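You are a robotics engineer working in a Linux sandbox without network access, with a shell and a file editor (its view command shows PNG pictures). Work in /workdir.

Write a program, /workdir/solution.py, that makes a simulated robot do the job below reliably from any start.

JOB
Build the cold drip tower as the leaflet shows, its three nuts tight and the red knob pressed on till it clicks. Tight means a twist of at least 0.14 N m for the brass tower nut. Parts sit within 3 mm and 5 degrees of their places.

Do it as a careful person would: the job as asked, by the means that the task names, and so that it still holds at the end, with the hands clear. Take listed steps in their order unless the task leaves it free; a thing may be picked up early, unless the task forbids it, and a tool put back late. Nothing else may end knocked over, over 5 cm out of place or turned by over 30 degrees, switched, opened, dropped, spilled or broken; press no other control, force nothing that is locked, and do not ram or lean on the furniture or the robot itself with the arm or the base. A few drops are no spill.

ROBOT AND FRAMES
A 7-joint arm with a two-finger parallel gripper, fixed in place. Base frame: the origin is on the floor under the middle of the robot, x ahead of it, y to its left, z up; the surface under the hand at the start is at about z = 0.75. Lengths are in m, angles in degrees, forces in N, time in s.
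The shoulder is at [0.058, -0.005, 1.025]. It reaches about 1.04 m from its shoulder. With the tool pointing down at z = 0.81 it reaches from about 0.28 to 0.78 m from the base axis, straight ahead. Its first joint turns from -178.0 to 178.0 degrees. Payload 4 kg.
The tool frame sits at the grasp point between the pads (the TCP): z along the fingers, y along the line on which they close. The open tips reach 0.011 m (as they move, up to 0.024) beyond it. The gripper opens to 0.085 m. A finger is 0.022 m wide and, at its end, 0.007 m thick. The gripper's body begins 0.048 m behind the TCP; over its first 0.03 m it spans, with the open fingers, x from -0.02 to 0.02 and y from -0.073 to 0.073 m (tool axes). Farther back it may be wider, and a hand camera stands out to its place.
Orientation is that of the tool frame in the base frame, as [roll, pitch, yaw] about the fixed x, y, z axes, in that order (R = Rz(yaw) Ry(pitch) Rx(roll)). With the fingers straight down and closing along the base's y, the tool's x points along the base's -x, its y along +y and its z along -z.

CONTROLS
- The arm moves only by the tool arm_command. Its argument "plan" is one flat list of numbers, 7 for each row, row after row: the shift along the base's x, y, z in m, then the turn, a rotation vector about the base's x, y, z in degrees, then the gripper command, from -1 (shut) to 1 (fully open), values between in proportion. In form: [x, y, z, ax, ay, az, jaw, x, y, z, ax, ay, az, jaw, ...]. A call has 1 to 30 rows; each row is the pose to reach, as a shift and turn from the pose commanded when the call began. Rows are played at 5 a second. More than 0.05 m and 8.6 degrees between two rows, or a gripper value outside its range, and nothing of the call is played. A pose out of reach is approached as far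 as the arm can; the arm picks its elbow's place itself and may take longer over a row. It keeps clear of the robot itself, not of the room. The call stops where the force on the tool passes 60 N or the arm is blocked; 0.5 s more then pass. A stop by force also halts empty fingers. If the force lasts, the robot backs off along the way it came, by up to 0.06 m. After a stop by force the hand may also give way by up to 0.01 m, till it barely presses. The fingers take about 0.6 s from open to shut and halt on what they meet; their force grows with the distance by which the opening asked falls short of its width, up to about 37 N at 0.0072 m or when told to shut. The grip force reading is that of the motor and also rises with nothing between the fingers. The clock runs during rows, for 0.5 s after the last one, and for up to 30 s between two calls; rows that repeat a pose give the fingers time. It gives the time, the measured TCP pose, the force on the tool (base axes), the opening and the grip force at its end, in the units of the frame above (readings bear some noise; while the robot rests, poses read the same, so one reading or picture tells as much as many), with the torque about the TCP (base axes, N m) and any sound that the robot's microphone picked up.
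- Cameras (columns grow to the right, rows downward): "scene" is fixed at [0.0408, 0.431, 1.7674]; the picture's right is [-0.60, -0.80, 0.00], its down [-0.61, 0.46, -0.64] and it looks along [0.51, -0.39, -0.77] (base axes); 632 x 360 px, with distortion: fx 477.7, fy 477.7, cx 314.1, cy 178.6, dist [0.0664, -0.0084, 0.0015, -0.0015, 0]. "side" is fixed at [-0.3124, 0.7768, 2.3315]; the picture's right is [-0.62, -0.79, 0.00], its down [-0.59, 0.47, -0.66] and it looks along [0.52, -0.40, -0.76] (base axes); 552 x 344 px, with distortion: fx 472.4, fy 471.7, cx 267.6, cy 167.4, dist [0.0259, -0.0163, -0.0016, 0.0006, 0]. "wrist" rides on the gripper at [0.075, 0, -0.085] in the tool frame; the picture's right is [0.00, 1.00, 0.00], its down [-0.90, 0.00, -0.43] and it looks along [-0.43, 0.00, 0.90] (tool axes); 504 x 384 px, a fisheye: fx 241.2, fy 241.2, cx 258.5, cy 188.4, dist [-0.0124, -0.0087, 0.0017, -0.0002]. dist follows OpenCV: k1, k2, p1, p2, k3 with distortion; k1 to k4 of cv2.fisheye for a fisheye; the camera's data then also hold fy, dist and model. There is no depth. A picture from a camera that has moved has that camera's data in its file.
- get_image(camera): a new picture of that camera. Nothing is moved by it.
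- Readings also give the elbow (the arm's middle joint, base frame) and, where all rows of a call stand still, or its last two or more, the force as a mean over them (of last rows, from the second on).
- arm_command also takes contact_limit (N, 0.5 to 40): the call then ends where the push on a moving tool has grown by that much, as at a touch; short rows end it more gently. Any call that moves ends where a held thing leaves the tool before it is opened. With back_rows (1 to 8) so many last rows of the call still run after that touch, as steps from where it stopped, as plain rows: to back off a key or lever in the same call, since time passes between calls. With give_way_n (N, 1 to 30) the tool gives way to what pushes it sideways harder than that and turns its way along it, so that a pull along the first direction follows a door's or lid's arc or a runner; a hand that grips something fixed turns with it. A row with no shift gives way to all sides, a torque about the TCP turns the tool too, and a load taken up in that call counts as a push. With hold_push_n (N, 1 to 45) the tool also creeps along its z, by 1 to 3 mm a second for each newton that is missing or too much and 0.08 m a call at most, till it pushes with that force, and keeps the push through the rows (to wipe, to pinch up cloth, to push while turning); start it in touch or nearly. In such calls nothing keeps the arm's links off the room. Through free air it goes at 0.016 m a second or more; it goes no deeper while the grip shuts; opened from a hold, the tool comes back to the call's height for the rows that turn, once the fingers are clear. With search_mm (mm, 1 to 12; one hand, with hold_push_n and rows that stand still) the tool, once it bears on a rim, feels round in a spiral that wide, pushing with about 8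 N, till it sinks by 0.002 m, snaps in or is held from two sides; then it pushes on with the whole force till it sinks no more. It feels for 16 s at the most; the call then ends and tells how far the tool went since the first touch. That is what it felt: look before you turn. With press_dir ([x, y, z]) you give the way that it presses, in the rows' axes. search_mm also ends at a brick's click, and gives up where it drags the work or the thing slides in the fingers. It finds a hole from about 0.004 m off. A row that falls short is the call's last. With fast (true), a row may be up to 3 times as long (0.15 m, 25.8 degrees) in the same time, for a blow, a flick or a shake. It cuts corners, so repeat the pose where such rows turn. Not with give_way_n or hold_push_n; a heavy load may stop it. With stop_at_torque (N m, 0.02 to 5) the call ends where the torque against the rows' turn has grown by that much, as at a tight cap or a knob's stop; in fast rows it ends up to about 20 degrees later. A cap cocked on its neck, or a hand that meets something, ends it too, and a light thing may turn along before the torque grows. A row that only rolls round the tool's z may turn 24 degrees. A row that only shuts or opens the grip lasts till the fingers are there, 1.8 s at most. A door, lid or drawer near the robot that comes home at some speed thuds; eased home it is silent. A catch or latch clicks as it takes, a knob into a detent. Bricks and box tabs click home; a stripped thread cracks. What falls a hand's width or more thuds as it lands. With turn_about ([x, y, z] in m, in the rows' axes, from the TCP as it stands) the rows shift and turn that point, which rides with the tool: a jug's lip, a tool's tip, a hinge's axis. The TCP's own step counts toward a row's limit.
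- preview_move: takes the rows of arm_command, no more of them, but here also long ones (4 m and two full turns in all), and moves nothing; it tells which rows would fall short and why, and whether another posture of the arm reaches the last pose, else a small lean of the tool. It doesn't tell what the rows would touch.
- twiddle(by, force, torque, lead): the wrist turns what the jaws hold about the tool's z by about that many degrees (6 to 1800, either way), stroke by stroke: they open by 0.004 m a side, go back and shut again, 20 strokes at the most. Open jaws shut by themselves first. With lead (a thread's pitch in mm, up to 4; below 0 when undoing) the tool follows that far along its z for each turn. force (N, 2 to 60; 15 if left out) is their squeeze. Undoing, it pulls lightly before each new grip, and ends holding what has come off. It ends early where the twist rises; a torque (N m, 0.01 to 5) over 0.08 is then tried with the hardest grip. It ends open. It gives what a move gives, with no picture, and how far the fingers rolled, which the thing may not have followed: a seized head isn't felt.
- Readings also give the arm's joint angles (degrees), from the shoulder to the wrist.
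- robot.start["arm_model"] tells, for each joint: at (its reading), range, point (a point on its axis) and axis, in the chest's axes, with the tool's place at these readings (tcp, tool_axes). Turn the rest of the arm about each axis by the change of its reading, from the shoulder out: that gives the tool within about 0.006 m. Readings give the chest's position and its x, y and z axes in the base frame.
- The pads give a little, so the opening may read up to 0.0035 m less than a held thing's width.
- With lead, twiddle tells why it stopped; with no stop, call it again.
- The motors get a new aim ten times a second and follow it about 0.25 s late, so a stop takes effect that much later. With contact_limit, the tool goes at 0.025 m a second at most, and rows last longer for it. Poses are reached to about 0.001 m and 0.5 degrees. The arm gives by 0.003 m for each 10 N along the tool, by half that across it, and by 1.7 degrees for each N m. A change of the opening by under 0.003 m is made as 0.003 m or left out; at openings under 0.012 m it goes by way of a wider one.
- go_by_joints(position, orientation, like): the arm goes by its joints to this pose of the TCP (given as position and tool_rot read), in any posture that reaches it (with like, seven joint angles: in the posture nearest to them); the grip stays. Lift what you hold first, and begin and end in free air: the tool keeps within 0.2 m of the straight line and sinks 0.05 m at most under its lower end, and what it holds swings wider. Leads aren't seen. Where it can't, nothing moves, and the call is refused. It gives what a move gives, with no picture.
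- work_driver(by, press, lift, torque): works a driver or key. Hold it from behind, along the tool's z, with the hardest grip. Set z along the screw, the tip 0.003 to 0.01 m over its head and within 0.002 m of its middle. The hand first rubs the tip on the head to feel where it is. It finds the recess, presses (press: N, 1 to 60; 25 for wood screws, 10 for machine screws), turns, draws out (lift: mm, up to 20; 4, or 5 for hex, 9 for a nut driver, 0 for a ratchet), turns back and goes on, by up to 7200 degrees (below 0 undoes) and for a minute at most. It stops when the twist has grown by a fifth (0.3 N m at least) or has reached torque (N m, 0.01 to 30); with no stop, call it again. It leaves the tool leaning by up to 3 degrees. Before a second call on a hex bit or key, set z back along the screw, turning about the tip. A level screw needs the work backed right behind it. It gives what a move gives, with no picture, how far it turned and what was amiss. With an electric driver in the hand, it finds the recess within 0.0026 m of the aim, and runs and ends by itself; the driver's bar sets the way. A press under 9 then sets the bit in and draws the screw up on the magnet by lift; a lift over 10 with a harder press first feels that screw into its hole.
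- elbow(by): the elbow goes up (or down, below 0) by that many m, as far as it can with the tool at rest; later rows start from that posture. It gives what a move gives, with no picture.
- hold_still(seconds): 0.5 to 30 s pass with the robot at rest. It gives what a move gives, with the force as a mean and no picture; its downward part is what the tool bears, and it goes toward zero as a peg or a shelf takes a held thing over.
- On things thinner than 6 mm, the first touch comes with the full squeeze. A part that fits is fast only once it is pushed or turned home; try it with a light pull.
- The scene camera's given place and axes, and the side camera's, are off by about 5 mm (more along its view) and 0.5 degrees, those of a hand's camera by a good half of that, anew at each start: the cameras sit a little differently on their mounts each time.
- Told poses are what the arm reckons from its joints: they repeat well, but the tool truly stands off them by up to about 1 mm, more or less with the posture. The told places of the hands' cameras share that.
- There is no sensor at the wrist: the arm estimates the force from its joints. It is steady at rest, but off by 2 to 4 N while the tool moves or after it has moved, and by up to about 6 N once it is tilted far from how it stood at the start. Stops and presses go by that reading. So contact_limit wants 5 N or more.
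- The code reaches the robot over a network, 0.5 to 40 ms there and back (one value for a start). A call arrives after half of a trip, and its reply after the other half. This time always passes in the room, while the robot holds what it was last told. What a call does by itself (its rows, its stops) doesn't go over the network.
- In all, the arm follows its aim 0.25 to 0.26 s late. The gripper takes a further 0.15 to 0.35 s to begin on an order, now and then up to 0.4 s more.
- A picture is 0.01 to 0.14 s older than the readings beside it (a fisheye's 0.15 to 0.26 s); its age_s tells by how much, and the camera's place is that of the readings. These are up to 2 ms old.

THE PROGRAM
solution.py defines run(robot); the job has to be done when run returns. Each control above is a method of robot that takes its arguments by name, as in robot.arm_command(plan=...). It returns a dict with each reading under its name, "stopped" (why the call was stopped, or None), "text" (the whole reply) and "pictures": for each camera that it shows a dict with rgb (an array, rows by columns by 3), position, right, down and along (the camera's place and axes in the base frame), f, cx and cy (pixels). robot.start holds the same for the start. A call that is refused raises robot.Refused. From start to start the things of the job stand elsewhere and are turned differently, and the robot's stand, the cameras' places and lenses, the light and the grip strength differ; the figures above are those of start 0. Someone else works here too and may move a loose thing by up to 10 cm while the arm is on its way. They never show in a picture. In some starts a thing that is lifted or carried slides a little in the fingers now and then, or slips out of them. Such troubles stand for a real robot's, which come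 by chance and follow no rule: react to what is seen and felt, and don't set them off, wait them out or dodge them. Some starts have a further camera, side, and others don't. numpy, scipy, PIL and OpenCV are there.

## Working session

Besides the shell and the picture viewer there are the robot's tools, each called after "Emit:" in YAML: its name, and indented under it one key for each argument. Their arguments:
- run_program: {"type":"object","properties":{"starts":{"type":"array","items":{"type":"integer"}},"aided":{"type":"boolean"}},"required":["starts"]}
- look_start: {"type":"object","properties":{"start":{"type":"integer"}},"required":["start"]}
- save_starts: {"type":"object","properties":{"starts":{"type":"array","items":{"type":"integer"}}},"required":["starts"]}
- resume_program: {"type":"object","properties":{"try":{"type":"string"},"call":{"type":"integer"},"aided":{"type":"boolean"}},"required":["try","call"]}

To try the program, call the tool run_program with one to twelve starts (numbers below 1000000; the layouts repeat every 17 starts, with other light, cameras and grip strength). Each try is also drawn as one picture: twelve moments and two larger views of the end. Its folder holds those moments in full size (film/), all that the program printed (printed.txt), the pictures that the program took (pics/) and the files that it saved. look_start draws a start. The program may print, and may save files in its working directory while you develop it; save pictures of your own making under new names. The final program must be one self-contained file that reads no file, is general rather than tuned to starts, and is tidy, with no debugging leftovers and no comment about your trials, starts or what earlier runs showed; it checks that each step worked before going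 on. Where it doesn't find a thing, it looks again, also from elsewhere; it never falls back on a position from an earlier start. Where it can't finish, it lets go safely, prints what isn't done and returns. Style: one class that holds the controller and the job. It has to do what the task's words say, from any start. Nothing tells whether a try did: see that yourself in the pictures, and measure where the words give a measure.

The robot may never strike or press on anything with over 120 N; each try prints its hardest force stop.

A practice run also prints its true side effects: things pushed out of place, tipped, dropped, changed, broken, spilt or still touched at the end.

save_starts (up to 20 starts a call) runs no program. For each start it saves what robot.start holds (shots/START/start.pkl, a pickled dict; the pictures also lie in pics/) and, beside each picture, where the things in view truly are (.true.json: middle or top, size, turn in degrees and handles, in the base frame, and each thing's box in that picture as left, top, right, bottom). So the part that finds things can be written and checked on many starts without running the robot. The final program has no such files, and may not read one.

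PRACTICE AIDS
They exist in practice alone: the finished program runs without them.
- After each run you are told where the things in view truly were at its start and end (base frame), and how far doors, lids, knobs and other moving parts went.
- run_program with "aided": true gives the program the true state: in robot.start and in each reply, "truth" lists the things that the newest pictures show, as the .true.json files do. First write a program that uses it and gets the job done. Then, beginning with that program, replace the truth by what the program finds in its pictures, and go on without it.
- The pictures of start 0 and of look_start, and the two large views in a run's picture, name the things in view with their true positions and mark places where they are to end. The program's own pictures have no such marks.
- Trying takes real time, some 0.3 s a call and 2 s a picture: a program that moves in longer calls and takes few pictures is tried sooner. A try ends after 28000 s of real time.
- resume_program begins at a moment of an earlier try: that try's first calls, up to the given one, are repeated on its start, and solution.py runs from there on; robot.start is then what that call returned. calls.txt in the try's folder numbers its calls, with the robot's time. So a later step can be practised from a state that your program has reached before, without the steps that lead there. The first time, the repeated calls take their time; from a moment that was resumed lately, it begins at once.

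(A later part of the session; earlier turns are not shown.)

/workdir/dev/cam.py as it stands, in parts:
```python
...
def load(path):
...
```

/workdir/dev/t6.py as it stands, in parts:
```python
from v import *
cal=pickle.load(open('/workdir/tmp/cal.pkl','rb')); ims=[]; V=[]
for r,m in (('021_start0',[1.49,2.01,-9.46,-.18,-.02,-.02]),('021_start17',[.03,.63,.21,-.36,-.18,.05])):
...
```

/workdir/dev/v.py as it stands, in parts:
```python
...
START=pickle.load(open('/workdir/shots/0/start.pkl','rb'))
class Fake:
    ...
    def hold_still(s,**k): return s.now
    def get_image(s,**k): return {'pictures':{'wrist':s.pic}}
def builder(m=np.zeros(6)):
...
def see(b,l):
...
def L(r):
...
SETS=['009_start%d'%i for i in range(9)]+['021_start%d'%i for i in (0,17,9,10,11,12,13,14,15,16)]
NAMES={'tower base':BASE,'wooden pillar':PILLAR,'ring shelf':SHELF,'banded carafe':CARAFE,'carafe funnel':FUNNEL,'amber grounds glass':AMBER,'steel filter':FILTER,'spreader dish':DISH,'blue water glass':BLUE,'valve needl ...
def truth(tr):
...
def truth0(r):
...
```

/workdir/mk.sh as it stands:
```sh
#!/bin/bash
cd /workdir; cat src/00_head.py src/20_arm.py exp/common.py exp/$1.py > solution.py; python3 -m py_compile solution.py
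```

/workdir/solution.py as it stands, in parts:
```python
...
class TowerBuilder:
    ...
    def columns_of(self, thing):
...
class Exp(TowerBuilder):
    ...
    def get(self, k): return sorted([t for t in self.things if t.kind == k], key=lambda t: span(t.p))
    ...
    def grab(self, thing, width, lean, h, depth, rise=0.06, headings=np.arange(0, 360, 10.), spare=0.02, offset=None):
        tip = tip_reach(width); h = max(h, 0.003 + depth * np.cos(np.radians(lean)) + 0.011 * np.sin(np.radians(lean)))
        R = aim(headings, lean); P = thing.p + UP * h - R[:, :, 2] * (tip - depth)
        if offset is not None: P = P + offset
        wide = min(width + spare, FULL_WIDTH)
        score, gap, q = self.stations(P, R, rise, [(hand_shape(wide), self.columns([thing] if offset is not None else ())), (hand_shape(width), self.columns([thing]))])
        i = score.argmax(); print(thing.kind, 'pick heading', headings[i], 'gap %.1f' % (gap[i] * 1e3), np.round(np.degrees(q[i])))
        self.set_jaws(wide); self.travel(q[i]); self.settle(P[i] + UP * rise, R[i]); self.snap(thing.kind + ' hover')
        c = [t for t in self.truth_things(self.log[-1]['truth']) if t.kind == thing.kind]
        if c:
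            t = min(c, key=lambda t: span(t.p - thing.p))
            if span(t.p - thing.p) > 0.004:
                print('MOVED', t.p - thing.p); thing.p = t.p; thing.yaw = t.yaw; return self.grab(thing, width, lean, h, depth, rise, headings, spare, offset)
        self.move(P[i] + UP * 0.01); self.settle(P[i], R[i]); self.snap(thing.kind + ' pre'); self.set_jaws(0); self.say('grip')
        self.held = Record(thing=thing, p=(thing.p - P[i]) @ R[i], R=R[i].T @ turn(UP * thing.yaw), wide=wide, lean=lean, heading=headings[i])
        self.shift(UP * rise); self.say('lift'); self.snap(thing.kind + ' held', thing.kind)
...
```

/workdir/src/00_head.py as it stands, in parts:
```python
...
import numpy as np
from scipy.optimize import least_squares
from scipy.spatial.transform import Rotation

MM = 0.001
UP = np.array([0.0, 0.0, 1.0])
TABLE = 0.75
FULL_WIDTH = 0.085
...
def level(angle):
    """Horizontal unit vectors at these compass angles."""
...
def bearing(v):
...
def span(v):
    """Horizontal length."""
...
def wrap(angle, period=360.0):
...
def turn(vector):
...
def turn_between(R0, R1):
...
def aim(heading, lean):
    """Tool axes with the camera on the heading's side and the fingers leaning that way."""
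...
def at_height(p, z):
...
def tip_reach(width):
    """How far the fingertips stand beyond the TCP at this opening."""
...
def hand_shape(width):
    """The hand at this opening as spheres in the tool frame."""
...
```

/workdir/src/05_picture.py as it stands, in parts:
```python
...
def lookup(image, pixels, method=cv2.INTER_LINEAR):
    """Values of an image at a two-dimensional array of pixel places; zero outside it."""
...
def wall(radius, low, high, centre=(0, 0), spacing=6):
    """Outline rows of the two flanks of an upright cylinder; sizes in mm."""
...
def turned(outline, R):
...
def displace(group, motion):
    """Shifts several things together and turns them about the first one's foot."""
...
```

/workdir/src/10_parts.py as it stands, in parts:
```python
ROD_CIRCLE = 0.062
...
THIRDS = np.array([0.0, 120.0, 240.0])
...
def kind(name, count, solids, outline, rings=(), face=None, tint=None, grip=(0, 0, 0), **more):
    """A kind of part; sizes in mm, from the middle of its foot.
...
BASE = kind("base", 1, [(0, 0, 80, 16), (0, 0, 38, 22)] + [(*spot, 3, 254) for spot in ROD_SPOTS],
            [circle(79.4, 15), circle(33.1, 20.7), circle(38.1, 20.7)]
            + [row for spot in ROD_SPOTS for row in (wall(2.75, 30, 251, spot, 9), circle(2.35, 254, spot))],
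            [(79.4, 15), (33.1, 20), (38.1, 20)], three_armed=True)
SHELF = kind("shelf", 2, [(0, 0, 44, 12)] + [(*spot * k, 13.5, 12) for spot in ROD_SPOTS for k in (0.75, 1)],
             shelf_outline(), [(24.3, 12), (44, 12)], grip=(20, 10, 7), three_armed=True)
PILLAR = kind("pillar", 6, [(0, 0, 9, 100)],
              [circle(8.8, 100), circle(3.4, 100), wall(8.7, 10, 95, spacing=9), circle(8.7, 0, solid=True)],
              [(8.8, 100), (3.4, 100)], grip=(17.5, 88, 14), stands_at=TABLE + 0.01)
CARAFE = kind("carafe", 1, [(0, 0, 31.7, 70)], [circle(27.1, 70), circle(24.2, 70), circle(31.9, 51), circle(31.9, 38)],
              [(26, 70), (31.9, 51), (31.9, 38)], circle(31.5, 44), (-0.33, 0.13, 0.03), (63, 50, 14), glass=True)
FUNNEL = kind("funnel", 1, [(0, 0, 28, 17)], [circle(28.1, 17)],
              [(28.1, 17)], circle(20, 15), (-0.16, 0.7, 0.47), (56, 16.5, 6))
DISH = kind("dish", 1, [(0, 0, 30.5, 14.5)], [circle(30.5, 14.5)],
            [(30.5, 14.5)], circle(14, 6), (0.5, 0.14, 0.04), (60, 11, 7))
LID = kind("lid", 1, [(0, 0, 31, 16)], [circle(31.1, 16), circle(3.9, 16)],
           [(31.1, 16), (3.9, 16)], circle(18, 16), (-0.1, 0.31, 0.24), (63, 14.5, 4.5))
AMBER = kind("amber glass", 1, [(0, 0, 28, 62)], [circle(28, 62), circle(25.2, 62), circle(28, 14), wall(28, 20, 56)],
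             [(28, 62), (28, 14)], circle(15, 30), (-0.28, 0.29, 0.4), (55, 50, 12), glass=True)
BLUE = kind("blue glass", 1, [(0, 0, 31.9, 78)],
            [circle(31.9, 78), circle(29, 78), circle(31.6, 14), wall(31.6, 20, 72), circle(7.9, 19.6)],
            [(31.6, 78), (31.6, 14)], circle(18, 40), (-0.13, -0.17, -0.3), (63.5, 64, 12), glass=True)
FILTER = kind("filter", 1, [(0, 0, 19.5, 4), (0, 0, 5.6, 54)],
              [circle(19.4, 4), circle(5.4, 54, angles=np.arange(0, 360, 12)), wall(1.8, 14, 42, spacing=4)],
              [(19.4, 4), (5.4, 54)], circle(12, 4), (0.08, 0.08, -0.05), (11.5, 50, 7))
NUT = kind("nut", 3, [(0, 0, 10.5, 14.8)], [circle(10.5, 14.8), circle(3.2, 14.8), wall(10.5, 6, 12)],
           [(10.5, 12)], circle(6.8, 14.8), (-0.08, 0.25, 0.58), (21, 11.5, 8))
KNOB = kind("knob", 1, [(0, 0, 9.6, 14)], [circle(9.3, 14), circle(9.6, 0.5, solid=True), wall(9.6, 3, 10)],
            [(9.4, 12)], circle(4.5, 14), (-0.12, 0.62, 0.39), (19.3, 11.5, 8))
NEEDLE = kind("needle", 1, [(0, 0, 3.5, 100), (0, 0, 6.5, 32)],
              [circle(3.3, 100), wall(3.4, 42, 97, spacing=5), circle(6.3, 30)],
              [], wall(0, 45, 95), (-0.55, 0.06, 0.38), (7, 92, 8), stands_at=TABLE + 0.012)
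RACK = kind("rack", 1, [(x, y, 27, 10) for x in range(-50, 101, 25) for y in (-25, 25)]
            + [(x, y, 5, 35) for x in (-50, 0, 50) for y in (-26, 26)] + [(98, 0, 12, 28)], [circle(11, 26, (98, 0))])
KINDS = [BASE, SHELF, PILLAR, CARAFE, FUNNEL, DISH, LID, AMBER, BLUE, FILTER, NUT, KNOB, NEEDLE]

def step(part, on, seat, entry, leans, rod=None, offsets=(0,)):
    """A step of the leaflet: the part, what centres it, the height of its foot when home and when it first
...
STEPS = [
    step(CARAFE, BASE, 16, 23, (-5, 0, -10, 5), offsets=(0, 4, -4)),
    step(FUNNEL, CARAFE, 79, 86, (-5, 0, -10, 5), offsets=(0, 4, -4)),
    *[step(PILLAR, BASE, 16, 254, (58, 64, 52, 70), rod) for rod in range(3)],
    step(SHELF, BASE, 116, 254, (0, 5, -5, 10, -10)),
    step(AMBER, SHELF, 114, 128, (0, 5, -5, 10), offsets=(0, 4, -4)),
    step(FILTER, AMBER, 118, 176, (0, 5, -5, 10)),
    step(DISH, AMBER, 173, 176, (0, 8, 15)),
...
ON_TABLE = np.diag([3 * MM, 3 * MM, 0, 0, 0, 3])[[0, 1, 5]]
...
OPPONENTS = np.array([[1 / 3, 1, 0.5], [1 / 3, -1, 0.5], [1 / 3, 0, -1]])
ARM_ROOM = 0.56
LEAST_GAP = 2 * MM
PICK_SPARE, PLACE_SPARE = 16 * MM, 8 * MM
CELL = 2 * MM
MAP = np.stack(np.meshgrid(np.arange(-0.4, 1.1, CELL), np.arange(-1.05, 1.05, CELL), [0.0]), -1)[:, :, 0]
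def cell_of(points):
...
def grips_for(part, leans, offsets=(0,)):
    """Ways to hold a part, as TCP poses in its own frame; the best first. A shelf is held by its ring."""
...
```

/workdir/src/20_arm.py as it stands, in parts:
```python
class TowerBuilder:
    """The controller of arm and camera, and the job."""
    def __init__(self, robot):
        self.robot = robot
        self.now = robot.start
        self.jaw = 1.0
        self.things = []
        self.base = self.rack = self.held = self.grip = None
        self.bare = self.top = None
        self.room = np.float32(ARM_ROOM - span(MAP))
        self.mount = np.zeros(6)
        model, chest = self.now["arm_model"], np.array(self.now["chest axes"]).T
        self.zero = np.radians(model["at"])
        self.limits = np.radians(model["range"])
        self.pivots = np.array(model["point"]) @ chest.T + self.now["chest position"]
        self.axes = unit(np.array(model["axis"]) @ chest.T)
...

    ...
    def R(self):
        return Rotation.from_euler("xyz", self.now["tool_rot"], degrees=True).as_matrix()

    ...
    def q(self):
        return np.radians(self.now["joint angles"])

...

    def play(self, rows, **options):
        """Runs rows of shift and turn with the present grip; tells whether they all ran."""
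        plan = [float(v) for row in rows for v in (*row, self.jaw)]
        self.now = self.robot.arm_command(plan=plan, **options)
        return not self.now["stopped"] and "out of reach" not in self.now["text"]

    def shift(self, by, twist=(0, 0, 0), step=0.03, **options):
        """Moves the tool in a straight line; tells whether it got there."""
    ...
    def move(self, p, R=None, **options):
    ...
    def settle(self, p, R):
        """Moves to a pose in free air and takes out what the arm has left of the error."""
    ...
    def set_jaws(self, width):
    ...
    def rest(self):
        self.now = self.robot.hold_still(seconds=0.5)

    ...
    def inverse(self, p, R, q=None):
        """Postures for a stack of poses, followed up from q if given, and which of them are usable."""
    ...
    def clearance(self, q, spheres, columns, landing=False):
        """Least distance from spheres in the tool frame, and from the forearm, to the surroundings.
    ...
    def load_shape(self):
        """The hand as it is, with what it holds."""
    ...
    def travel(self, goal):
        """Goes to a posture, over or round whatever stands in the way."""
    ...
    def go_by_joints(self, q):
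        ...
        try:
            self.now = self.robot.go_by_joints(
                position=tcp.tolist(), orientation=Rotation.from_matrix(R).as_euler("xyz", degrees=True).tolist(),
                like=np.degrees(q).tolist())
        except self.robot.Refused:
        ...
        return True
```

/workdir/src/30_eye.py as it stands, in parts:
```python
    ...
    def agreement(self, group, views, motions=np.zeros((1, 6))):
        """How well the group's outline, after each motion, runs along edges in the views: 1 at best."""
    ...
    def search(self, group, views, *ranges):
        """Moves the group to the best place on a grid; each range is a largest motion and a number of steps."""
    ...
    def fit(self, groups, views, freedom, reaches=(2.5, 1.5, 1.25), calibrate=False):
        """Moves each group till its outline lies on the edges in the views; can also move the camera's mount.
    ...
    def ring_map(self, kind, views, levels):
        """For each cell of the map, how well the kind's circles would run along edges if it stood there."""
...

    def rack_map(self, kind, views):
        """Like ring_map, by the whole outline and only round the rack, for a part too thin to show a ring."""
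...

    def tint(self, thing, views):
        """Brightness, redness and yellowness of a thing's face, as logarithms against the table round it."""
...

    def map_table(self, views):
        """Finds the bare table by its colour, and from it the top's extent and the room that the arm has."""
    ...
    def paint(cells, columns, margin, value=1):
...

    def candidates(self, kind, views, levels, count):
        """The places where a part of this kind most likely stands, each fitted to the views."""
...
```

View /workdir/tmp/m.png

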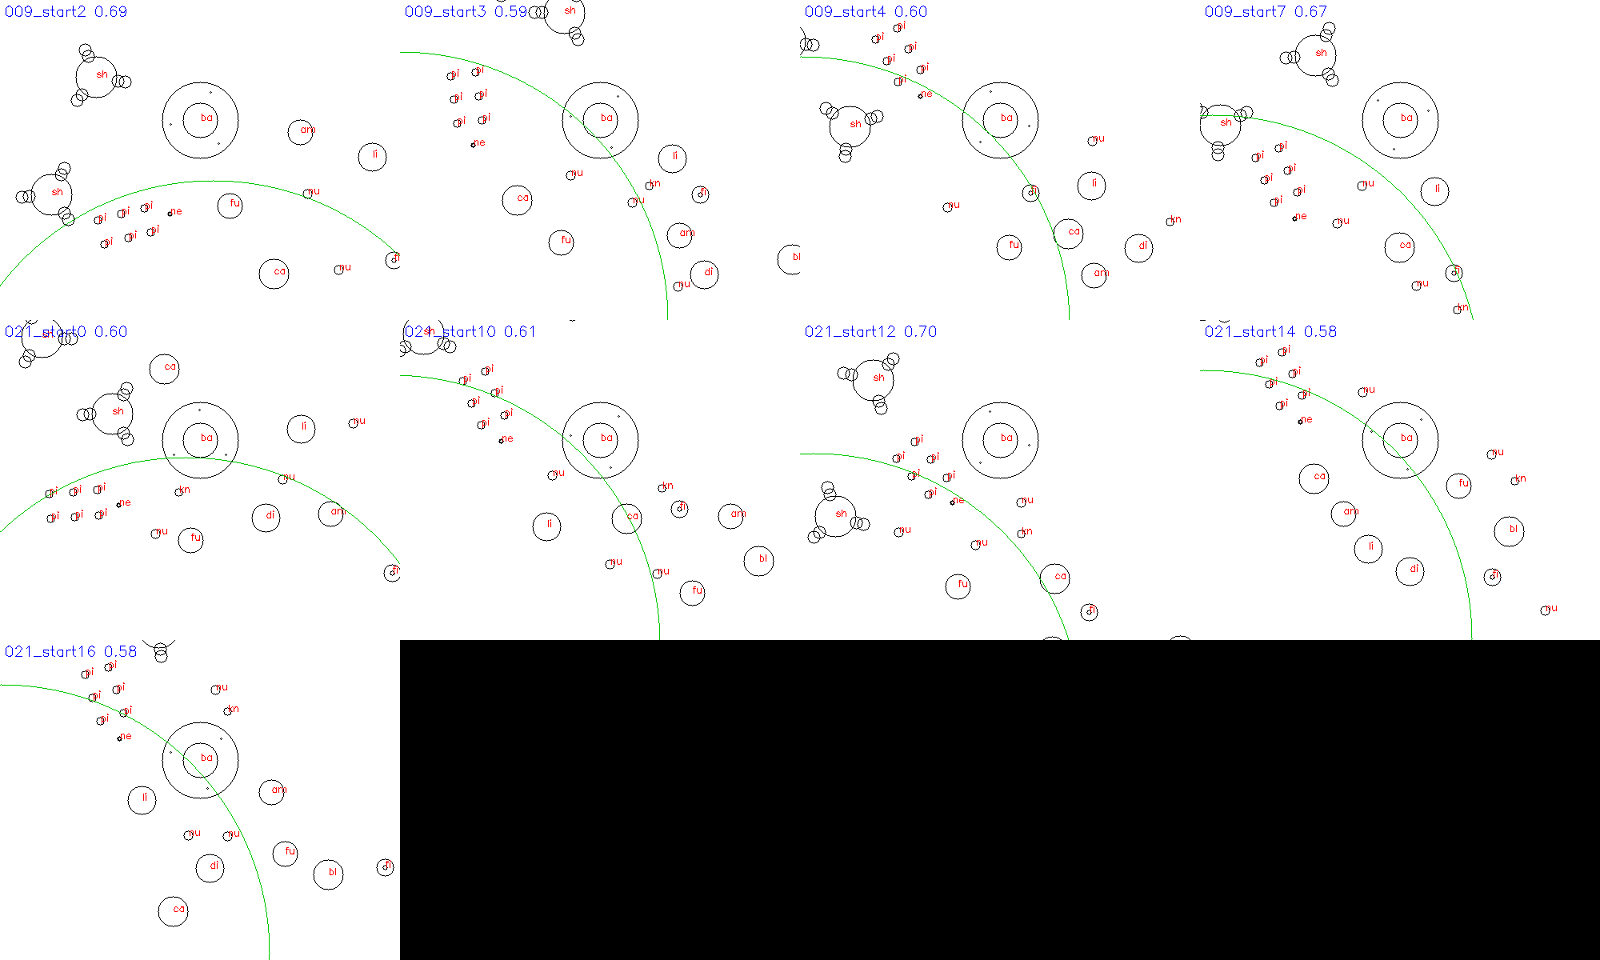

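```bash
cd /workdir && python3 - <<'EOF'
import re
def sub(f,a,b,n=1):
    s=open(f).read(); assert s.count(a)>=1,(f,a); open(f,'w').write(s.replace(a,b) if n==0 else s.replace(a,b,n))
sub('src/00_head.py','from scipy.optimize import least_squares\n','')
f='src/10_parts.py'
sub(f,'''KINDS = [BASE, SHELF, PILLAR, CARAFE, FUNNEL, DISH, LID, AMBER, BLUE, FILTER, NUT, KNOB, NEEDLE]''',
'''ROD = kind("rod", 3, [(0, 0, 3, 254)], [wall(2.75, 30, 251)], grip=(6, 55, 12))
ON_THE_TABLE = [SHELF, CARAFE, FUNNEL, DISH, LID, AMBER, BLUE, FILTER, NUT, KNOB]
NEEDLE_SPOT = 0.098''')
sub(f,'step(FILTER, AMBER, 118, 176, (0, 5, -5, 10))','step(FILTER, AMBER, 118, 176, (0, 4, -4))')
sub(f,'ARM_ROOM = 0.56\n','ARM_ROOM = 0.56\nFARTHEST_ROD, BASE_DISTANCE = 0.645, 0.56\nLEAST_MERIT = 0.25\n')
f='src/20_arm.py'
sub(f,'''        self.base = self.rack = self.held = self.grip = None
''','''        self.base = self.rack = self.rods = self.held = self.grip = self.origin = None
        self.surveys = 0
''')
sub(f,'''    def play(self, rows, **options):''','''    def take(self, reply):
        """Notes the readings of a reply; what is held moves with the tool."""
        self.now = reply
        if self.held:
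            self.held.R = self.R @ self.grip.R.T
            self.held.p = self.p - self.held.R @ self.grip.p

    def play(self, rows, **options):''')
sub(f,'self.now = self.robot.arm_command(plan=plan, **options)','self.take(self.robot.arm_command(plan=plan, **options))')
sub(f,'self.now = self.robot.hold_still(seconds=0.5)','self.take(self.robot.hold_still(seconds=0.5))')
sub(f,'''            self.now = self.robot.go_by_joints(
                position=tcp.tolist(), orientation=Rotation.from_matrix(R).as_euler("xyz", degrees=True).tolist(),
                like=np.degrees(q).tolist())''','''            self.take(self.robot.go_by_joints(
                position=tcp.tolist(), orientation=Rotation.from_matrix(R).as_euler("xyz", degrees=True).tolist(),
                like=np.degrees(q).tolist()))''')
f='src/30_eye.py'
s=open(f).read()
a=s.index('    def rack_map('); b=s.index('    def tint(')
s=s[:a]+s[b:]
a=s.index('    def candidates(')
s=s[:a]+'''    def merit(self, thing, views):
        """How much a thing looks like its kind, by its edges and its tint."""
        off = 0 if thing.kind.tint is None else np.abs(self.tint(thing, views) - thing.kind.tint) - [0.2, 0.12, 0.14]
        return self.agreement([thing], views)[0] - 1.5 * np.maximum(off, 0).sum()

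    def fitted(self, part, spot, views):
        """A part of this kind, fitted to the nearest views of a spot on the table."""
        thing = Record(kind=part, p=at_height(spot, part.stands_at), R=np.eye(3), placed=False)
        near = sorted(views, key=lambda view: span(view.eye - spot))[:8]
        if part.three_armed:
            self.search([thing], near, ([0, 0, 0, 0, 0, 60], 60))
        self.fit([[thing]], near, ON_TABLE)
        thing.merit = self.merit(thing, near)
        return thing

    def find(self, part, count, views, levels):
        """So many parts of a kind, or as many as show, from among the places where its rings stand out."""
        likely = self.ring_map(part, views, levels) * (1 if part is BASE else self.top)
        self.paint(likely, self.columns(), 0.7 * part.solids[0, 2], -1)
        found = []
        for _ in range(count + 4):
            spot = MAP[np.unravel_index(likely.argmax(), likely.shape)]
            self.paint(likely, [(*spot[:2], 0, 0)], max(part.radius, 0.02), -1)
            found.append(self.fitted(part, spot, views))
        return [thing for thing in sorted(found, key=lambda thing: -thing.merit)[:count] if thing.merit > LEAST_MERIT]

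    def confirm(self, group, view, least):
        """Fits a group to a close view, if it stands within a few mm of where it was; tells whether it does."""
        ranges = [([5 * MM, 0, 0, 0, 0, 0], 5), ([0, 5 * MM, 0, 0, 0, 0], 5)]
        self.search(group, [view], *ranges, *[([0, 0, 0, 0, 0, 3], 2)] * group[0].kind.three_armed)
        self.fit([group], [view], ON_TABLE)
        return self.agreement(group, [view])[0] > least

    def find_in_hand(self, view):
        """Measures how the held part sits in the fingers, where it may have slid or turned."""
        part, (x, y, z) = self.held, self.R.T
        pads = self.p + z * (tip_reach(self.width) - part.kind.grip_depth / 2)

        def swing(axis, degrees):
            return np.r_[np.cross(axis * np.radians(degrees), part.p - pads), axis * degrees]

        across, down = np.r_[np.cross(y, part.R[:, 2]) * MM, 0, 0, 0], np.r_[-part.R[:, 2] * MM, 0, 0, 0]
        freedom = [0.7 * across, 1.5 * down, np.r_[0.3 * MM * y, 0, 0, 0], swing(y, 1.5), swing(x, 0.3)]
        ranges = [(3 * across, 2), (8 * down, 4), (swing(y, 6), 4)]
        if part.kind.three_armed:
            freedom.append(swing(z, 2))
            ranges.append((swing(z, 6), 4))
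        self.search([part], [view], *ranges)
        self.fit([[part]], [view], np.array(freedom))
        self.grip = Record(p=(self.p - part.p) @ part.R, R=part.R.T @ self.R, cost=0)
'''
open(f,'w').write(s)
EOF
cat > src/35_survey.py <<'EOF'

    # ------------------------------------------------------------------ finding the parts

    def loose(self, part):
        return [thing for thing in self.things if thing.kind is part and not thing.placed]

    def tower(self):
        return [thing for thing in self.things if thing.placed]

    def tour(self, poses):
        """Views from those of these poses (place, heading, lean) that the arm can take, higher up if need be."""
        views = []
        for p, heading, lean in poses:
            q, usable = self.inverse(p + np.outer([0, 0.05, 0.1], UP), aim(np.full(3, heading), lean))
            usable &= self.clearance(q, self.load_shape(), self.columns()) > 0.03
            if usable.any():
                self.travel(q[usable.argmax()])
                views.append(self.look())
        return views

    def arc(self, distance, headings, lean):
        return self.tour([(at_height(self.shoulder + distance * level(heading), 1.08), heading, lean) for heading in headings])

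    def find_tower(self, views):
        """Finds the base; whatever has been built on it goes with it."""
        tower = self.tower()
        near = sorted(views, key=lambda view: span(view.eye - self.base.p))[:5] if tower else ()
        if not (tower and self.agreement(tower, near)[0] > LEAST_MERIT):
            self.things = []
            found = self.find(BASE, 1, views, {})
            self.things = tower or found
            if not found:
                raise RuntimeError("the base is not to be seen")
            self.base = self.things[0]
            twist = wrap(bearing(found[0].R[:, 0]) - bearing(self.base.R[:, 0]), 120)
            displace(self.things, np.r_[found[0].p - self.base.p, 0, 0, twist])
            self.base.placed = True
        self.fit([self.tower()], views, ON_TABLE, (6, 4, 3, 2, 1.5), calibrate=True)

    def wanted(self, part):
        return part.count - sum(thing.kind is part for thing in self.tower())

    def find_rack(self, views):
        """Finds the rack by its six pillars, and by the needle at one of its ends."""
        spots = np.array([thing.p for thing in self.loose(PILLAR)])
        if len(spots) < PILLAR.count or span(spots - spots.mean(0)).max() > 0.065:
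            raise RuntimeError("the rack is not to be seen")
        middle = spots.mean(0)
        ends = middle + np.outer([NEEDLE_SPOT, -NEEDLE_SPOT], np.linalg.svd(spots - middle)[2][0])
        needle = max((self.fitted(NEEDLE, end, views) for end in ends), key=lambda thing: thing.merit)
        self.rack = Record(kind=RACK, p=at_height(middle, TABLE), R=turn(UP * bearing(needle.p - middle)), placed=False)

    def survey(self):
        """Looks over the whole table, from other places each time, and finds all that is not in the tower yet."""
        offset, lean = (0, 12, -10, 6, -14)[self.surveys % 5], (25, 15, 30)[self.surveys % 3]
        self.surveys += 1
        self.set_jaws(FULL_WIDTH)
        views = self.arc(0.37, np.arange(-105, 76, 30) + offset, lean)
        self.find_tower(views)
        self.map_table(views)
        views += self.arc(0.51, bearing(self.base.p - self.shoulder) + np.arange(60, -61, -20) + offset, lean)
        self.find_tower(views)
        self.things, levels = self.tower(), {}
        self.map_table(views)
        self.things += self.find(PILLAR, self.wanted(PILLAR), views, levels)
        if not self.rack:
            self.find_rack(views)
            ahead = bearing(self.rack.p - self.shoulder)
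            views += self.tour([(at_height(self.rack.p, 0.91), ahead + side, 0) for side in (-110, 0, 110)])
        if self.wanted(NEEDLE):
            needle = self.fitted(NEEDLE, self.rack.p + NEEDLE_SPOT * self.rack.R[:, 0], views)
            self.things += [needle] * bool(needle.merit > LEAST_MERIT / 2)
        self.things.append(self.rack)
        for part in filter(self.wanted, ON_THE_TABLE):
            self.things += self.find(part, self.wanted(part), views, levels)
        apart = [[thing] for thing in self.things if not thing.placed and thing is not self.rack]
        self.fit([self.tower(), *apart], views, ON_TABLE, (3, 2, 1.5, 1.25), calibrate=True)
        self.map_table(views)
EOF
cat > src/40_plan.py <<'EOF'

    # ------------------------------------------------------------------ choosing grips and places

    def seat_of(self, task):
        """Where the task's part is to end as the tower stands now, and how high over that it clears the tower."""
        support = [thing for thing in self.tower() if thing.kind is task.on][-1]
        p = support.p if task.rod is None else self.base.p + self.base.R @ self.rods[task.rod]
        top = max(columns_of(thing)[:, 3].max() for thing in self.tower())
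        return Record(p=at_height(p, task.seat), R=self.base.R, entry=task.entry, rise=top + 0.01 - task.seat,
                      support=support, around=[support] if task.kind is FILTER else [])

    @staticmethod
    def spot_for(part, p, R):
        """A place for a part on the table or in the rack, like those of seat_of."""
        peg = 0.028 if part.stands_at > TABLE else 0
        return Record(p=at_height(p, part.stands_at), R=R, entry=part.stands_at + peg, support=None, around=[],
                      rise=0.055 if peg else part.height - part.grip_height + 0.04)

    def stations(self, part, place, grips, spare, columns):
        """For each grip, the best turn of the hand about a part at this place, for a way straight down to it."""
        turns = place.R @ turn(np.outer(THIRDS if part.three_armed else np.arange(0, 360, 5.0), UP))
        p = np.vstack([place.p + turns @ grip.p for grip in grips])
        R = np.vstack([turns @ grip.R for grip in grips])
        low, usable = self.inverse(p, R)
        high = low
        for share in (0.5, 1):
            high, good = self.inverse(p + UP * place.rise * share, R, high)
            usable &= good
        gap = np.where(usable, 0.012, -1.0)
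        for width in (min(part.width + spare, FULL_WIDTH), part.width):
            free = gap > -0.005
            if free.any():
                gap[free] = np.minimum(gap[free], self.clearance(low[free], hand_shape(width), columns, True))
        sideways = np.abs(wrap(bearing(R[:, :, 1]) + 90 - bearing(p - self.shoulder)))
        merit = gap - 0.02 * MM * sideways - 0.01 * np.maximum(np.radians(30) - high[:, 3], 0)
        best = merit.reshape(len(grips), -1).argmax(1) + len(turns) * np.arange(len(grips))
        return [Record(p=p[i], R=R[i], q=high[i], rise=place.rise, gap=gap[i], merit=merit[i], grip=grip)
                for i, grip in zip(best, grips)]

    def choose(self, things, grips, goal):
        """The thing and the hand's station over it that leave most room both there and at the goal, or None."""
        part, choices = things[0].kind, []
        ends = self.stations(part, goal, grips, PLACE_SPARE, self.columns(goal.around + things * (len(things) == 1)))
        ends = [end for end in ends if end.gap > LEAST_GAP]
        for thing in things if ends else ():
            starts = self.stations(part, self.spot_for(part, thing.p, thing.R), [end.grip for end in ends], PICK_SPARE,
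                                   self.columns([thing]))
            choices += [(min(start.merit, end.merit) + 0.2 * (start.merit + end.merit) - end.grip.cost, thing, start)
                        for start, end in zip(starts, ends) if start.gap > LEAST_GAP]
        return max(choices, key=lambda choice: choice[0])[1:] if choices else None

    def space(self, columns):
        """For each cell of the map, how far the table is bare around it."""
        bare = self.bare & self.top
        self.paint(bare, columns, 0, 0)
        return cv2.distanceTransform(bare, cv2.DIST_L2, 5) * CELL

    def free_spot(self, thing, keep_clear):
        """A place for a part where the table is bare and the hand has room all round."""
        columns = self.columns([thing])
        columns[:, 2] += 0.25 * (columns[:, 3] - TABLE)
        merit = np.minimum(self.space([*columns, *keep_clear]) - thing.kind.radius, 0.06)
        merit -= 0.4 * np.maximum(np.abs(span(MAP - self.shoulder) - 0.5) - 0.08, 0) + 0.01 * span(MAP - thing.p)
        spot = MAP[np.unravel_index(merit.argmax(), merit.shape)]
        swung = turn(UP * (bearing(spot - self.shoulder) - bearing(thing.p - self.shoulder)))
        return self.spot_for(thing.kind, spot, swung @ thing.R)

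    def hauls(self):
        """Ways to drag the base near enough by one of its rods, the easiest first."""
        space, found = self.space([]), []
        others = [thing for thing in self.things if not thing.placed]
        for rod, veer in itertools.product(bearing(self.base.R[:, 0]) + THIRDS, range(-60, 61, 10)):
            path = self.base.p + np.outer(np.arange(0, 0.25, 0.005), level(rod + veer))
            path = path[:np.argmax(span(path - self.shoulder) < BASE_DISTANCE) + 1]
            length = span(path[-1] - path[0])
            width = BASE.radius + 0.008 + 0.4 * span(path - path[0]) * abs(np.sin(np.radians(veer)))
            in_way = [thing for thing in others if any(
                np.any(span(path - (x, y, 0)) < width + radius) for x, y, radius, _ in columns_of(thing))]
            if length and all(thing.kind in ON_THE_TABLE for thing in in_way) and np.all(
                    lookup(space, cell_of(path)[None]) > BASE.radius):
                found.append(Record(rod=self.base.p + ROD_CIRCLE * level(rod), shift=path[-1] - path[0], in_way=in_way,
                                    lane=np.c_[path[:, :2], width + 0.04, path[:, 2]],
                                    cost=length + 0.05 * len(in_way) + 0.5 * MM * abs(veer)))
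        return sorted(found, key=lambda haul: haul.cost)

    def station_for_haul(self, haul):
        others = self.columns([self.base, *haul.in_way])
        own = columns_of(self.base)
        columns = [own[span(own - [*haul.rod[:2], 0, 0]) > MM]]
        columns += [others - [*haul.shift[:2] * share, 0, 0] for share in np.linspace(0, 1, 6)]
        stations = self.stations(ROD, Record(p=haul.rod, R=np.eye(3), rise=0.2), grips_for(ROD, (60, 68, 55)), 0.025,
                                 np.vstack(columns))
        return max(stations, key=lambda station: station.merit - station.grip.cost)
EOF
cat > src/50_job.py <<'EOF'

    # ------------------------------------------------------------------ handling parts

    def pick(self, thing, station):
        """Takes a part, after looking from close by that it is still there."""
        part, grip = thing.kind, station.grip
        self.origin = self.spot_for(part, thing.p, thing.R)
        thing.R = station.R @ grip.R.T
        self.set_jaws(part.width + PICK_SPARE)
        self.travel(station.q)
        self.settle(station.p + UP * station.rise, station.R)
        if not self.confirm([thing], self.look(), LEAST_MERIT):
            raise RuntimeError("the %s is no longer where it was seen" % part.name)
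        self.move(thing.p + thing.R @ grip.p + UP * station.rise, thing.R @ grip.R)
        if not self.lower(station.rise, 12):
            raise RuntimeError("the hand met something on its way down to the %s" % part.name)
        if not self.confirm([thing], self.look(), LEAST_MERIT):
            raise RuntimeError("the %s is not between the fingers" % part.name)
        self.settle(thing.p + thing.R @ grip.p, thing.R @ grip.R)
        self.origin.p = thing.p
        self.set_jaws(0)
        if abs(self.width - part.width) > 4.5 * MM:
            raise RuntimeError("the fingers did not close on the %s" % part.name)
        self.held, self.grip = thing, grip
        if not self.shift(UP * station.rise):
            raise RuntimeError("the %s could not be lifted" % part.name)

    def lower(self, depth, limit, step=5 * MM):
        """Goes straight down; tells whether it got that far without a touch."""
        return depth <= 0 or self.shift(-UP * depth, step=step, contact_limit=limit)

    def line_up(self, goal, height):
        """Brings the held part upright over the goal, with its foot at this height."""
        part = self.held
        R = turn(np.degrees(np.cross(part.R[:, 2], UP))) @ part.R
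        if part.kind.three_armed:
            R = turn(UP * wrap(bearing(goal.R[:, 0]) - bearing(R[:, 0]), 120)) @ R
        if not self.settle(at_height(goal.p, height) + R @ self.grip.p, R @ self.grip.R):
            raise RuntimeError("the %s could not be lined up" % part.kind.name)

    def carry(self, goal):
        """Takes the held part to where it hangs over the goal."""
        part = self.held.kind
        station = self.stations(part, goal, [self.grip], PLACE_SPARE, self.columns(goal.around))[0]
        if station.gap < -MM:
            raise RuntimeError("the %s sits badly in the fingers" % part.name)
        self.travel(station.q)
        self.line_up(goal, goal.p[2] + goal.rise)

    def sink(self, goal):
        """Lowers the held part to its place by touch, feeling for the hole where it bears on a rim.

        Tells whether it got there."""
        part, home = self.held, goal.p[2]
        marks = [goal.entry - 0.006, home - 0.006] if goal.entry > home + 0.02 else [home - 0.006]
        searches = 0
        for _ in range(8):
            mark = marks[0] if part.p[2] > marks[0] + 2 * MM else marks[-1]
            if self.lower(part.p[2] - mark - 0.012, 9) and self.lower(part.p[2] - mark, 6, 2 * MM) and mark != marks[-1]:
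                continue
            self.check_hold()
            if part.p[2] < home + 2.5 * MM:
                return True
            if searches == 2:
                break
            searches += 1
            self.play([np.zeros(6)] * 5, hold_push_n=8, search_mm=4, press_dir=[0, 0, -1])
            self.check_hold()
            if part.p[2] < home + 2.5 * MM:
                return True
        return False

    def check_hold(self):
        if self.width < self.held.kind.width - 5 * MM:
            raise RuntimeError("the %s has left the fingers" % self.held.kind.name)

    def let_go(self, goal):
        """Opens the fingers a little and draws them up and clear."""
        part, self.held = self.held, None
        part.p = at_height(part.p, goal.p[2])
        part.R = turn(np.degrees(np.cross(part.R[:, 2], UP))) @ part.R
        self.set_jaws(part.kind.width + PLACE_SPARE + MM)
        clear = max(goal.p[2] + goal.rise, part.p[2] + part.kind.height + 0.02)
        if not self.shift(UP * (clear + tip_reach(self.width) + 0.005 - self.p[2]), step=0.015):
            raise RuntimeError("the hand could not leave the %s" % part.kind.name)
        return part

    def put_down(self, spot):
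        self.carry(spot)
        self.find_in_hand(self.look())
        self.line_up(spot, spot.entry + 0.006)
        if not self.sink(spot):
            raise RuntimeError("the %s could not be put down" % self.held.kind.name)
        thing = self.let_go(spot)
        if not self.confirm([thing], self.look(), LEAST_MERIT):
            raise RuntimeError("the %s does not stand where it was put" % thing.kind.name)

    def restage(self, thing, keep_clear=()):
        """Moves a part to a free spot of the table that is within easy reach."""
        spot = self.free_spot(thing, keep_clear)
        choice = self.choose([thing], grips_for(thing.kind, (0, 15, 30, 45)), spot)
        if not choice:
            raise RuntimeError("the hand cannot get at the %s" % thing.kind.name)
        self.pick(*choice)
        self.put_down(spot)

    # ------------------------------------------------------------------ the job

    def rod_distances(self):
        return span(self.base.p + ROD_CIRCLE * level(THIRDS) @ self.base.R.T - self.shoulder)

    def draw_base_in(self):
        """Drags the base by a rod till the hand can stand upright over each of its rods."""
        for _ in range(4):
            if self.rod_distances().max() < FARTHEST_ROD:
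                self.rods = ROD_CIRCLE * level(THIRDS[np.argsort(-self.rod_distances())])
                return
            haul = next((haul for haul in self.hauls() if self.station_for_haul(haul).gap > 4 * MM), None)
            if not haul:
                break
            for thing in haul.in_way:
                self.restage(thing, haul.lane)
            self.drag(haul, self.station_for_haul(haul))
        raise RuntimeError("the base stands too far off")

    def drag(self, haul, station):
        self.set_jaws(ROD.width + 0.025)
        self.travel(station.q)
        self.settle(station.p + UP * station.rise, station.R)
        if not self.confirm([self.base], self.look(), LEAST_MERIT):
            raise RuntimeError("the base is no longer where it was seen")
        if not self.lower(station.rise, 12):
            raise RuntimeError("the hand met something on its way down the rod")
        self.set_jaws(0)
        start = self.p
        if self.width > ROD.width / 3:
            self.shift(haul.shift, step=5 * MM, contact_limit=30)
        self.set_jaws(ROD.width + 0.025)
        rod = haul.rod + at_height(self.p - start, 0)
        self.shift(UP * station.rise, step=0.015)
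        view = self.look()
        about_rod = [(np.r_[rod - self.base.p + (self.base.p - haul.rod) @ turn(UP * angle).T, 0, 0, angle]) for angle in range(-60, 61)]
        displace([self.base], about_rod[self.agreement([self.base], [view], np.array(about_rod)).argmax()])
        if not self.confirm([self.base], view, LEAST_MERIT):
            raise RuntimeError("the base is not where it was dragged")

    def fetch(self, task):
        """Takes a part for this step in a grip that suits its place in the tower."""
        grips = grips_for(task.kind, task.leans, task.offsets)
        for _ in range(3):
            things = self.loose(task.kind)
            if not things:
                raise RuntimeError("no %s is to be seen" % task.kind.name)
            choice = self.choose(things, grips, self.seat_of(task))
            if choice:
                return self.pick(*choice)
            if task.kind not in ON_THE_TABLE:
                break
            self.restage(min(things, key=lambda thing: span(thing.p - self.shoulder)))
        raise RuntimeError("there is no grip that gets the %s to its place" % task.kind.name)

    def sight_tower(self, view, support):
        """Follows small shifts of the tower, and of one part in it."""
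        if not self.confirm(self.tower(), view, LEAST_MERIT / 2):
            raise RuntimeError("the tower is no longer where it was seen")
        self.fit([[support]], [view], ON_TABLE / 4, (1.5, 1.25))

    def install(self, task):
        """Sets the held part into the tower."""
        goal = self.seat_of(task)
        self.carry(goal)
        for _ in range(3):
            view = self.look()
            self.sight_tower(view, goal.support)
            self.find_in_hand(view)
            goal = self.seat_of(task)
            self.line_up(goal, goal.p[2] + goal.rise)
            if self.sink(goal):
                break
            self.shift(UP * (goal.p[2] + goal.rise - self.held.p[2]), step=0.01)
        else:
            raise RuntimeError("the %s does not go into its place" % task.kind.name)
        if task.kind is NUT:
            self.tighten()
            goal.p[2] = NUT_HOME
        if task.kind is KNOB:
            self.press_on()
        self.held.placed = True
        part = self.let_go(goal)
        view = self.look()
        self.sight_tower(view, part)

    def tighten(self):
        for _ in range(6):
            self.take(self.robot.twiddle(by=1800, force=20, torque=NUT_TORQUE, lead=1.0))
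            if self.now["stopped"]:
                break
        self.jaw = 2 * self.width / FULL_WIDTH - 1
        if "torque asked for" not in (self.now["stopped"] or ""):
            raise RuntimeError("the nut did not get tight")

    def press_on(self):
        for force in (15, 30, 45):
            self.play([np.zeros(6)] * 10, hold_push_n=force, press_dir=[0, 0, -1])
            if "click" in self.now["text"]:
                return

    def recover(self):
        """Frees the hand after a mishap and looks over the table again."""
        if self.held and self.width < self.held.kind.width - 5 * MM:
            self.held = None
        if self.held:
            self.put_down(self.origin)
        elif self.jaw < -0.99:
            self.set_jaws(self.width + PLACE_SPARE)
        self.survey()

    def persist(self, action, *details):
        """Does a step; after a mishap it looks again and tries anew."""
        for attempt in range(6):
            try:
                if attempt:
                    self.recover()
                return action(*details)
            except RuntimeError as mishap:
                print("Trying again:", mishap)
        raise RuntimeError("a step failed again and again")

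    def prepare(self):
        if not self.surveys:
            self.survey()
        self.draw_base_in()

    def build(self, task):
        self.fetch(task)
        self.install(task)

    def work(self):
        done = 0
        try:
            self.persist(self.prepare)
            for task in STEPS:
                self.persist(self.build, task)
                done += 1
        except RuntimeError as mishap:
            print("Stopped: %s. Not done: %s." % (mishap, ", ".join(task.kind.name for task in STEPS[done:])))
        self.shift(UP * 0.03)


def run(robot):
    TowerBuilder(robot).work()
EOF
sed -i 's/^LEAST_MERIT = 0.25/LEAST_MERIT = 0.25\nNUT_HOME, NUT_TORQUE = TABLE + 0.24, 0.2/' src/10_parts.py
cat > dev/devtail.py <<'EOF'


import pickle, time, traceback
np.set_printoptions(suppress=True, linewidth=200, precision=1)
NAMES = {'tower base': BASE, 'wooden pillar': PILLAR, 'ring shelf': SHELF, 'banded carafe': CARAFE, 'carafe funnel': FUNNEL, 'amber grounds glass': AMBER,
         'steel filter': FILTER, 'spreader dish': DISH, 'blue water glass': BLUE, 'valve needle': NEEDLE, 'wooden lid': LID}


class Spy:
    def __init__(s, robot): s.r = robot; s.start = robot.start; s.Refused = robot.Refused; s.last = None; s.n = 0
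    def __getattr__(s, name):
        def call(**k):
            s.last = getattr(s.r, name)(**k); s.n += 1; return s.last
        return call


class Dev(TowerBuilder):
    def __init__(s, robot):
        super().__init__(Spy(robot)); s.file = open('log.pks', 'wb'); s.out = open('dev.txt', 'w'); s.looks = 0; s.tag = ''; s.t0 = time.time(); s.truth = []; s.known = set(robot.start)
    def say(s, *a): print('%4.0f' % s.now['clock'], *a, file=s.out, flush=True)
    def take(s, reply):
        super().take(reply)
        extra = [l for l in reply['text'].split('\n') if l.split(':')[0] not in s.known and not l.startswith(('joints allow', 'strokes'))]
        if extra: s.say('      >', ' | '.join(extra)[:200], 'foot' if s.held else 'tcp', (s.held.p if s.held else s.p) * 1e3, 'F', s.force, 'w%.1f' % (s.width * 1e3))
    def state(s):
        return [(t.kind.name, t.p.copy(), t.R.copy(), t.placed, t is s.held) for t in s.things]
    def look(s):
        v = super().look(); r = s.robot.last; s.truth = r.get('truth') or []; s.looks += 1
        pickle.dump(dict(n=s.looks, tag=s.tag, q=s.now['joint angles'], position=s.now['position'], tool_rot=s.now['tool_rot'], opening=s.now['opening'], pic=r['pictures']['wrist'],
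                         truth=s.truth, things=s.state(), mount=s.mount.copy(), grip=s.grip and (s.grip.p, s.grip.R), clock=s.now['clock']), s.file); s.file.flush()
        return v
    def true(s, t):
        c = [x for x in s.truth if NAMES.get(x['name']) is t.kind]
        if not c: return ''
        mid = t.p + t.R @ ([.0155, 0, .006] if t.kind is SHELF else [0, 0, t.kind.height / 2])
        x = min(c, key=lambda x: np.linalg.norm(x['centre'] - mid)); e = x['centre'] - mid
        if t.kind is SHELF: e = x['centre'] - .0155 * level(x['yaw'] + 90.) - t.p - t.R[:, 2] * .006
        return 'TRUE-EST %s tilt %s%s' % (e * 1e3, x['tilt'], ' yaw %.1f' % wrap(x['yaw'] + 90 - bearing(t.R[:, 0]), 120) if t.kind.three_armed else '')
    def confirm(s, group, view, least):
        p, R = group[0].p, group[0].R; ok = super().confirm(group, view, least); t = group[0]
        s.say('   #%d confirm' % s.looks, t.kind.name, len(group), 'agree %.2f' % s.agreement(group, [view])[0], 'moved', (t.p - p)[:2] * 1e3, '%.1f' % turn_between(R, t.R)[2], s.true(t)); return ok
    def sight_tower(s, view, support):
        p = support.p; super().sight_tower(view, support)
        s.say('      part', support.kind.name, 'agree %.2f' % s.agreement([support], [view])[0], 'moved', (support.p - p)[:2] * 1e3, 'off base', (support.p - s.base.p)[:2] * 1e3, s.true(support))
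    def find_in_hand(s, view):
        t = s.held; p, R = t.p, t.R; a = s.agreement([t], [view])[0]; super().find_in_hand(view)
        s.say('      in hand agree %.2f>%.2f' % (a, s.agreement([t], [view])[0]), 'moved', (t.p - p) * 1e3, 'turn(tool)', turn_between(R, t.R) @ s.R, 'w%.1f' % (s.width * 1e3), s.true(t))
    def survey(s):
        s.tag = 'survey'; s.say('SURVEY from #%d' % (s.looks + 1)); super().survey()
        s.say('   mount', np.round(s.mount * [1e3, 1e3, 1e3, 10, 10, 10], 1), 'base %.3f' % span(s.base.p - s.shoulder), ' '.join('%s %.2f' % (t.kind.name[:4], t.merit) for t in s.things if not t.placed and t is not s.rack))
    def pick(s, thing, station):
        s.tag = 'pick'; s.say('PICK', thing.kind.name, thing.p[:2] * 1e3, 'lean %.0f gap %.1f' % (np.degrees(np.arctan2(station.R[2, 0], -station.R[2, 2])), station.gap * 1e3), np.degrees(station.q).round(), 'real %.0f call %d' % (time.time() - s.t0, s.robot.n))
        super().pick(thing, station); s.tag = 'held'
    def sink(s, goal):
        ok = super().sink(goal); s.say('   sink', ok, 'off', (s.held.p - goal.p) * 1e3, 'F', s.force); return ok
    def let_go(s, goal):
        s.tag = 'after'; return super().let_go(goal)
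    def drag(s, haul, station):
        s.tag = 'drag'; s.say('DRAG', haul.shift * 1e3, 'gap %.1f' % (station.gap * 1e3)); super().drag(haul, station)
    def go_by_joints(s, q):
        q0 = s.q; ok = super().go_by_joints(q); s.say('      by joints', ok, np.degrees(q - q0).round()); return ok
    def persist(s, action, *details):
        def told(*d):
            try: return action(*d)
            except RuntimeError as e: s.say('MISHAP', e); raise
        return super().persist(told, *details)
    def recover(s):
        try: super().recover()
        except RuntimeError as e: s.say('MISHAP in recovery', e); raise


def run(robot):
    d = Dev(robot)
    try: d.work()
    except Exception: d.say(traceback.format_exc()); print(traceback.format_exc()[-600:])
    d.say('END real %.0f' % (time.time() - d.t0))
EOF
cat > build.sh <<'EOF'
#!/bin/sh
# ./build.sh -> final program; ./build.sh dev -> with logging subclass
cd /workdir && cat src/*.py > solution.py && [ -n "$1" ] && cat dev/devtail.py >> solution.py
python3 -c "import ast;ast.parse(open('/workdir/solution.py').read())" && wc -l /workdir/solution.py
EOF
chmod +x build.sh && ./build.sh dev
cd dev && cat > t9.py <<'EOF'
from v import *
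cal=pickle.load(open('/workdir/tmp/cal.pkl','rb'))
for r in SETS[9:]:
    b=builder(); log=L(r); t0=time.time()
    it=iter(['inner','outer'])
    b.arc=lambda *a:(lambda tag:[see(b,l) for l in log if l['tag']==tag])(next(it)); b.tour=lambda *a:[]; b.set_jaws=lambda w:0
    try: b.survey()
    except RuntimeError as e: print(r,e); continue
    T=truth0(r); e=[min(span(t.p-u.p) for u in b.things if u.kind is t.kind) if b.loose(t.kind) or t.kind is BASE else 1 for t in T]
    print(r,(b.mount-cal[r][0])*[1e3,1e3,1e3,1,1,1],'maxerr %.1f'%(max(e)*1e3),len(b.things),'%.0fs'%(time.time()-t0),' '.join('%s %.2f'%(t.kind.name[:3],t.merit) for t in b.things if t is not b.rack and t.kind is not PILLAR))
    b.now=START
    if b.rod_distances().max()>FARTHEST_ROD:
        H=b.hauls(); print('   hauls',len(H),[(h.shift[:2]*1e3,[t.kind.name for t in h.in_way],round(b.station_for_haul(h).gap*1e3,1)) for h in H[:3]])
EOF
python3 t9.py
```

```text
1273 /workdir/solution.py
021_start0 [-0.39 -0.59 -0.2  -0.02  0.   -0.04] maxerr 1.6 22 13s bas 0.45 nee 0.32 she 0.89 she 0.82 car 0.60 fun 0.91 dis 0.91 lid 0.80 amb 0.70 blu 0.38 fil 0.52 nut 0.78 nut 0.75 nut 0.53 kno 0.58
   hauls 14 [(array([-44.95, -53.66]), [], np.float64(12.0)), (array([-37.6 ,  13.65]), ['knob'], np.float64(12.0)), (array([-38.33,  32.11]), ['knob'], np.float64(12.0))]
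021_start17 [-0.34 -0.72 -0.33 -0.    0.01 -0.04] maxerr 1.5 22 13s bas 0.61 nee 0.32 she 0.88 she 0.81 car 0.57 fun 0.89 dis 0.91 lid 0.78 amb 0.67 blu 0.28 fil 0.49 nut 0.76 nut 0.74 nut 0.48 kno 0.57
   hauls 14 [(array([-41.65, -49.91]), [], np.float64(12.0)), (array([-37.62,  13.58]), ['knob'], np.float64(12.0)), (array([-38.39,  32.04]), ['knob'], np.float64(12.0))]
021_start9 [ 0.95 -0.06 -0.32  0.07 -0.03  0.09] maxerr 2.3 22 13s bas 0.68 nee 0.48 she 0.90 she 0.87 car 0.52 fun 0.73 dis 0.92 lid 0.78 amb 0.68 blu 0.34 fil 0.45 nut 0.68 nut 0.66 nut 0.58 kno 0.66
021_start10 [ 0.28 -0.46 -0.31  0.04 -0.02  0.02] maxerr 1.4 22 12s bas 0.70 nee 0.38 she 0.87 she 0.87 car 0.59 fun 0.70 dis 0.92 lid 0.79 amb 0.52 blu 0.35 fil 0.56 nut 0.75 nut 0.74 nut 0.72 kno 0.62
   hauls 11 [(array([-20.2 ,  51.15]), ['nut'], np.float64(12.0)), (array([-12.01,  58.78]), ['nut'], np.float64(12.0)), (array([-28.78,  46.87]), ['nut'], np.float64(12.0))]
021_start11 [ 0.29 -0.89 -0.37 -0.02 -0.03 -0.  ] maxerr 1.9 22 12s bas 0.46 nee 0.48 she 0.88 she 0.80 car 0.54 fun 0.89 dis 0.96 lid 0.80 amb 0.69 blu 0.45 fil 0.45 nut 0.72 nut 0.67 nut 0.51 kno 0.62
021_start12 [ 1.35 -0.18  0.14  0.01 -0.03  0.12] maxerr 3.2 22 13s bas 0.66 nee 0.51 she 0.92 she 0.87 car 0.61 fun 0.90 dis 0.96 lid 0.81 amb 0.71 blu 0.36 fil 0.53 nut 0.80 nut 0.79 nut 0.60 kno 0.65
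   hauls 0 []
021_start13 [ 0.63 -0.45 -0.5   0.03 -0.    0.07] maxerr 1.4 22 14s bas 0.64 nee 0.40 she 0.87 she 0.84 car 0.60 fun 0.89 dis 0.94 lid 0.79 amb 0.72 blu 0.46 fil 0.59 nut 0.77 nut 0.72 nut 0.53 kno 0.63
021_start14 [-0.54 -0.35 -0.08 -0.03  0.01 -0.04] maxerr 2.4 21 13s bas 0.68 nee 0.41 she 0.86 she 0.85 car 0.60 fun 0.90 dis 0.92 lid 0.83 amb 0.72 blu 0.55 fil 0.64 nut 0.71 nut 0.67 kno 0.60
   hauls 15 [(array([-29.84,   3.12]), [], np.float64(12.0)), (array([-7.27, 29.11]), [], np.float64(12.0)), (array([-39.9 ,  -2.81]), [], np.float64(12.0))]
021_start15 [ 0.24 -0.17  0.19 -0.   -0.03 -0.01] maxerr 2.0 22 13s bas 0.72 nee 0.43 she 0.87 she 0.85 car 0.60 fun 0.87 dis 0.95 lid 0.79 amb 0.72 blu 0.56 fil 0.51 nut 0.74 nut 0.70 nut 0.57 kno 0.76
021_start16 [-0.44 -0.62 -0.23 -0.01 -0.01 -0.05] maxerr 1.6 21 13s bas 0.58 nee 0.46 she 0.89 she 0.85 car 0.56 fun 0.89 dis 0.91 lid 0.78 amb 0.69 blu 0.50 fil 0.54 nut 0.80 nut 0.26 kno 0.71
```

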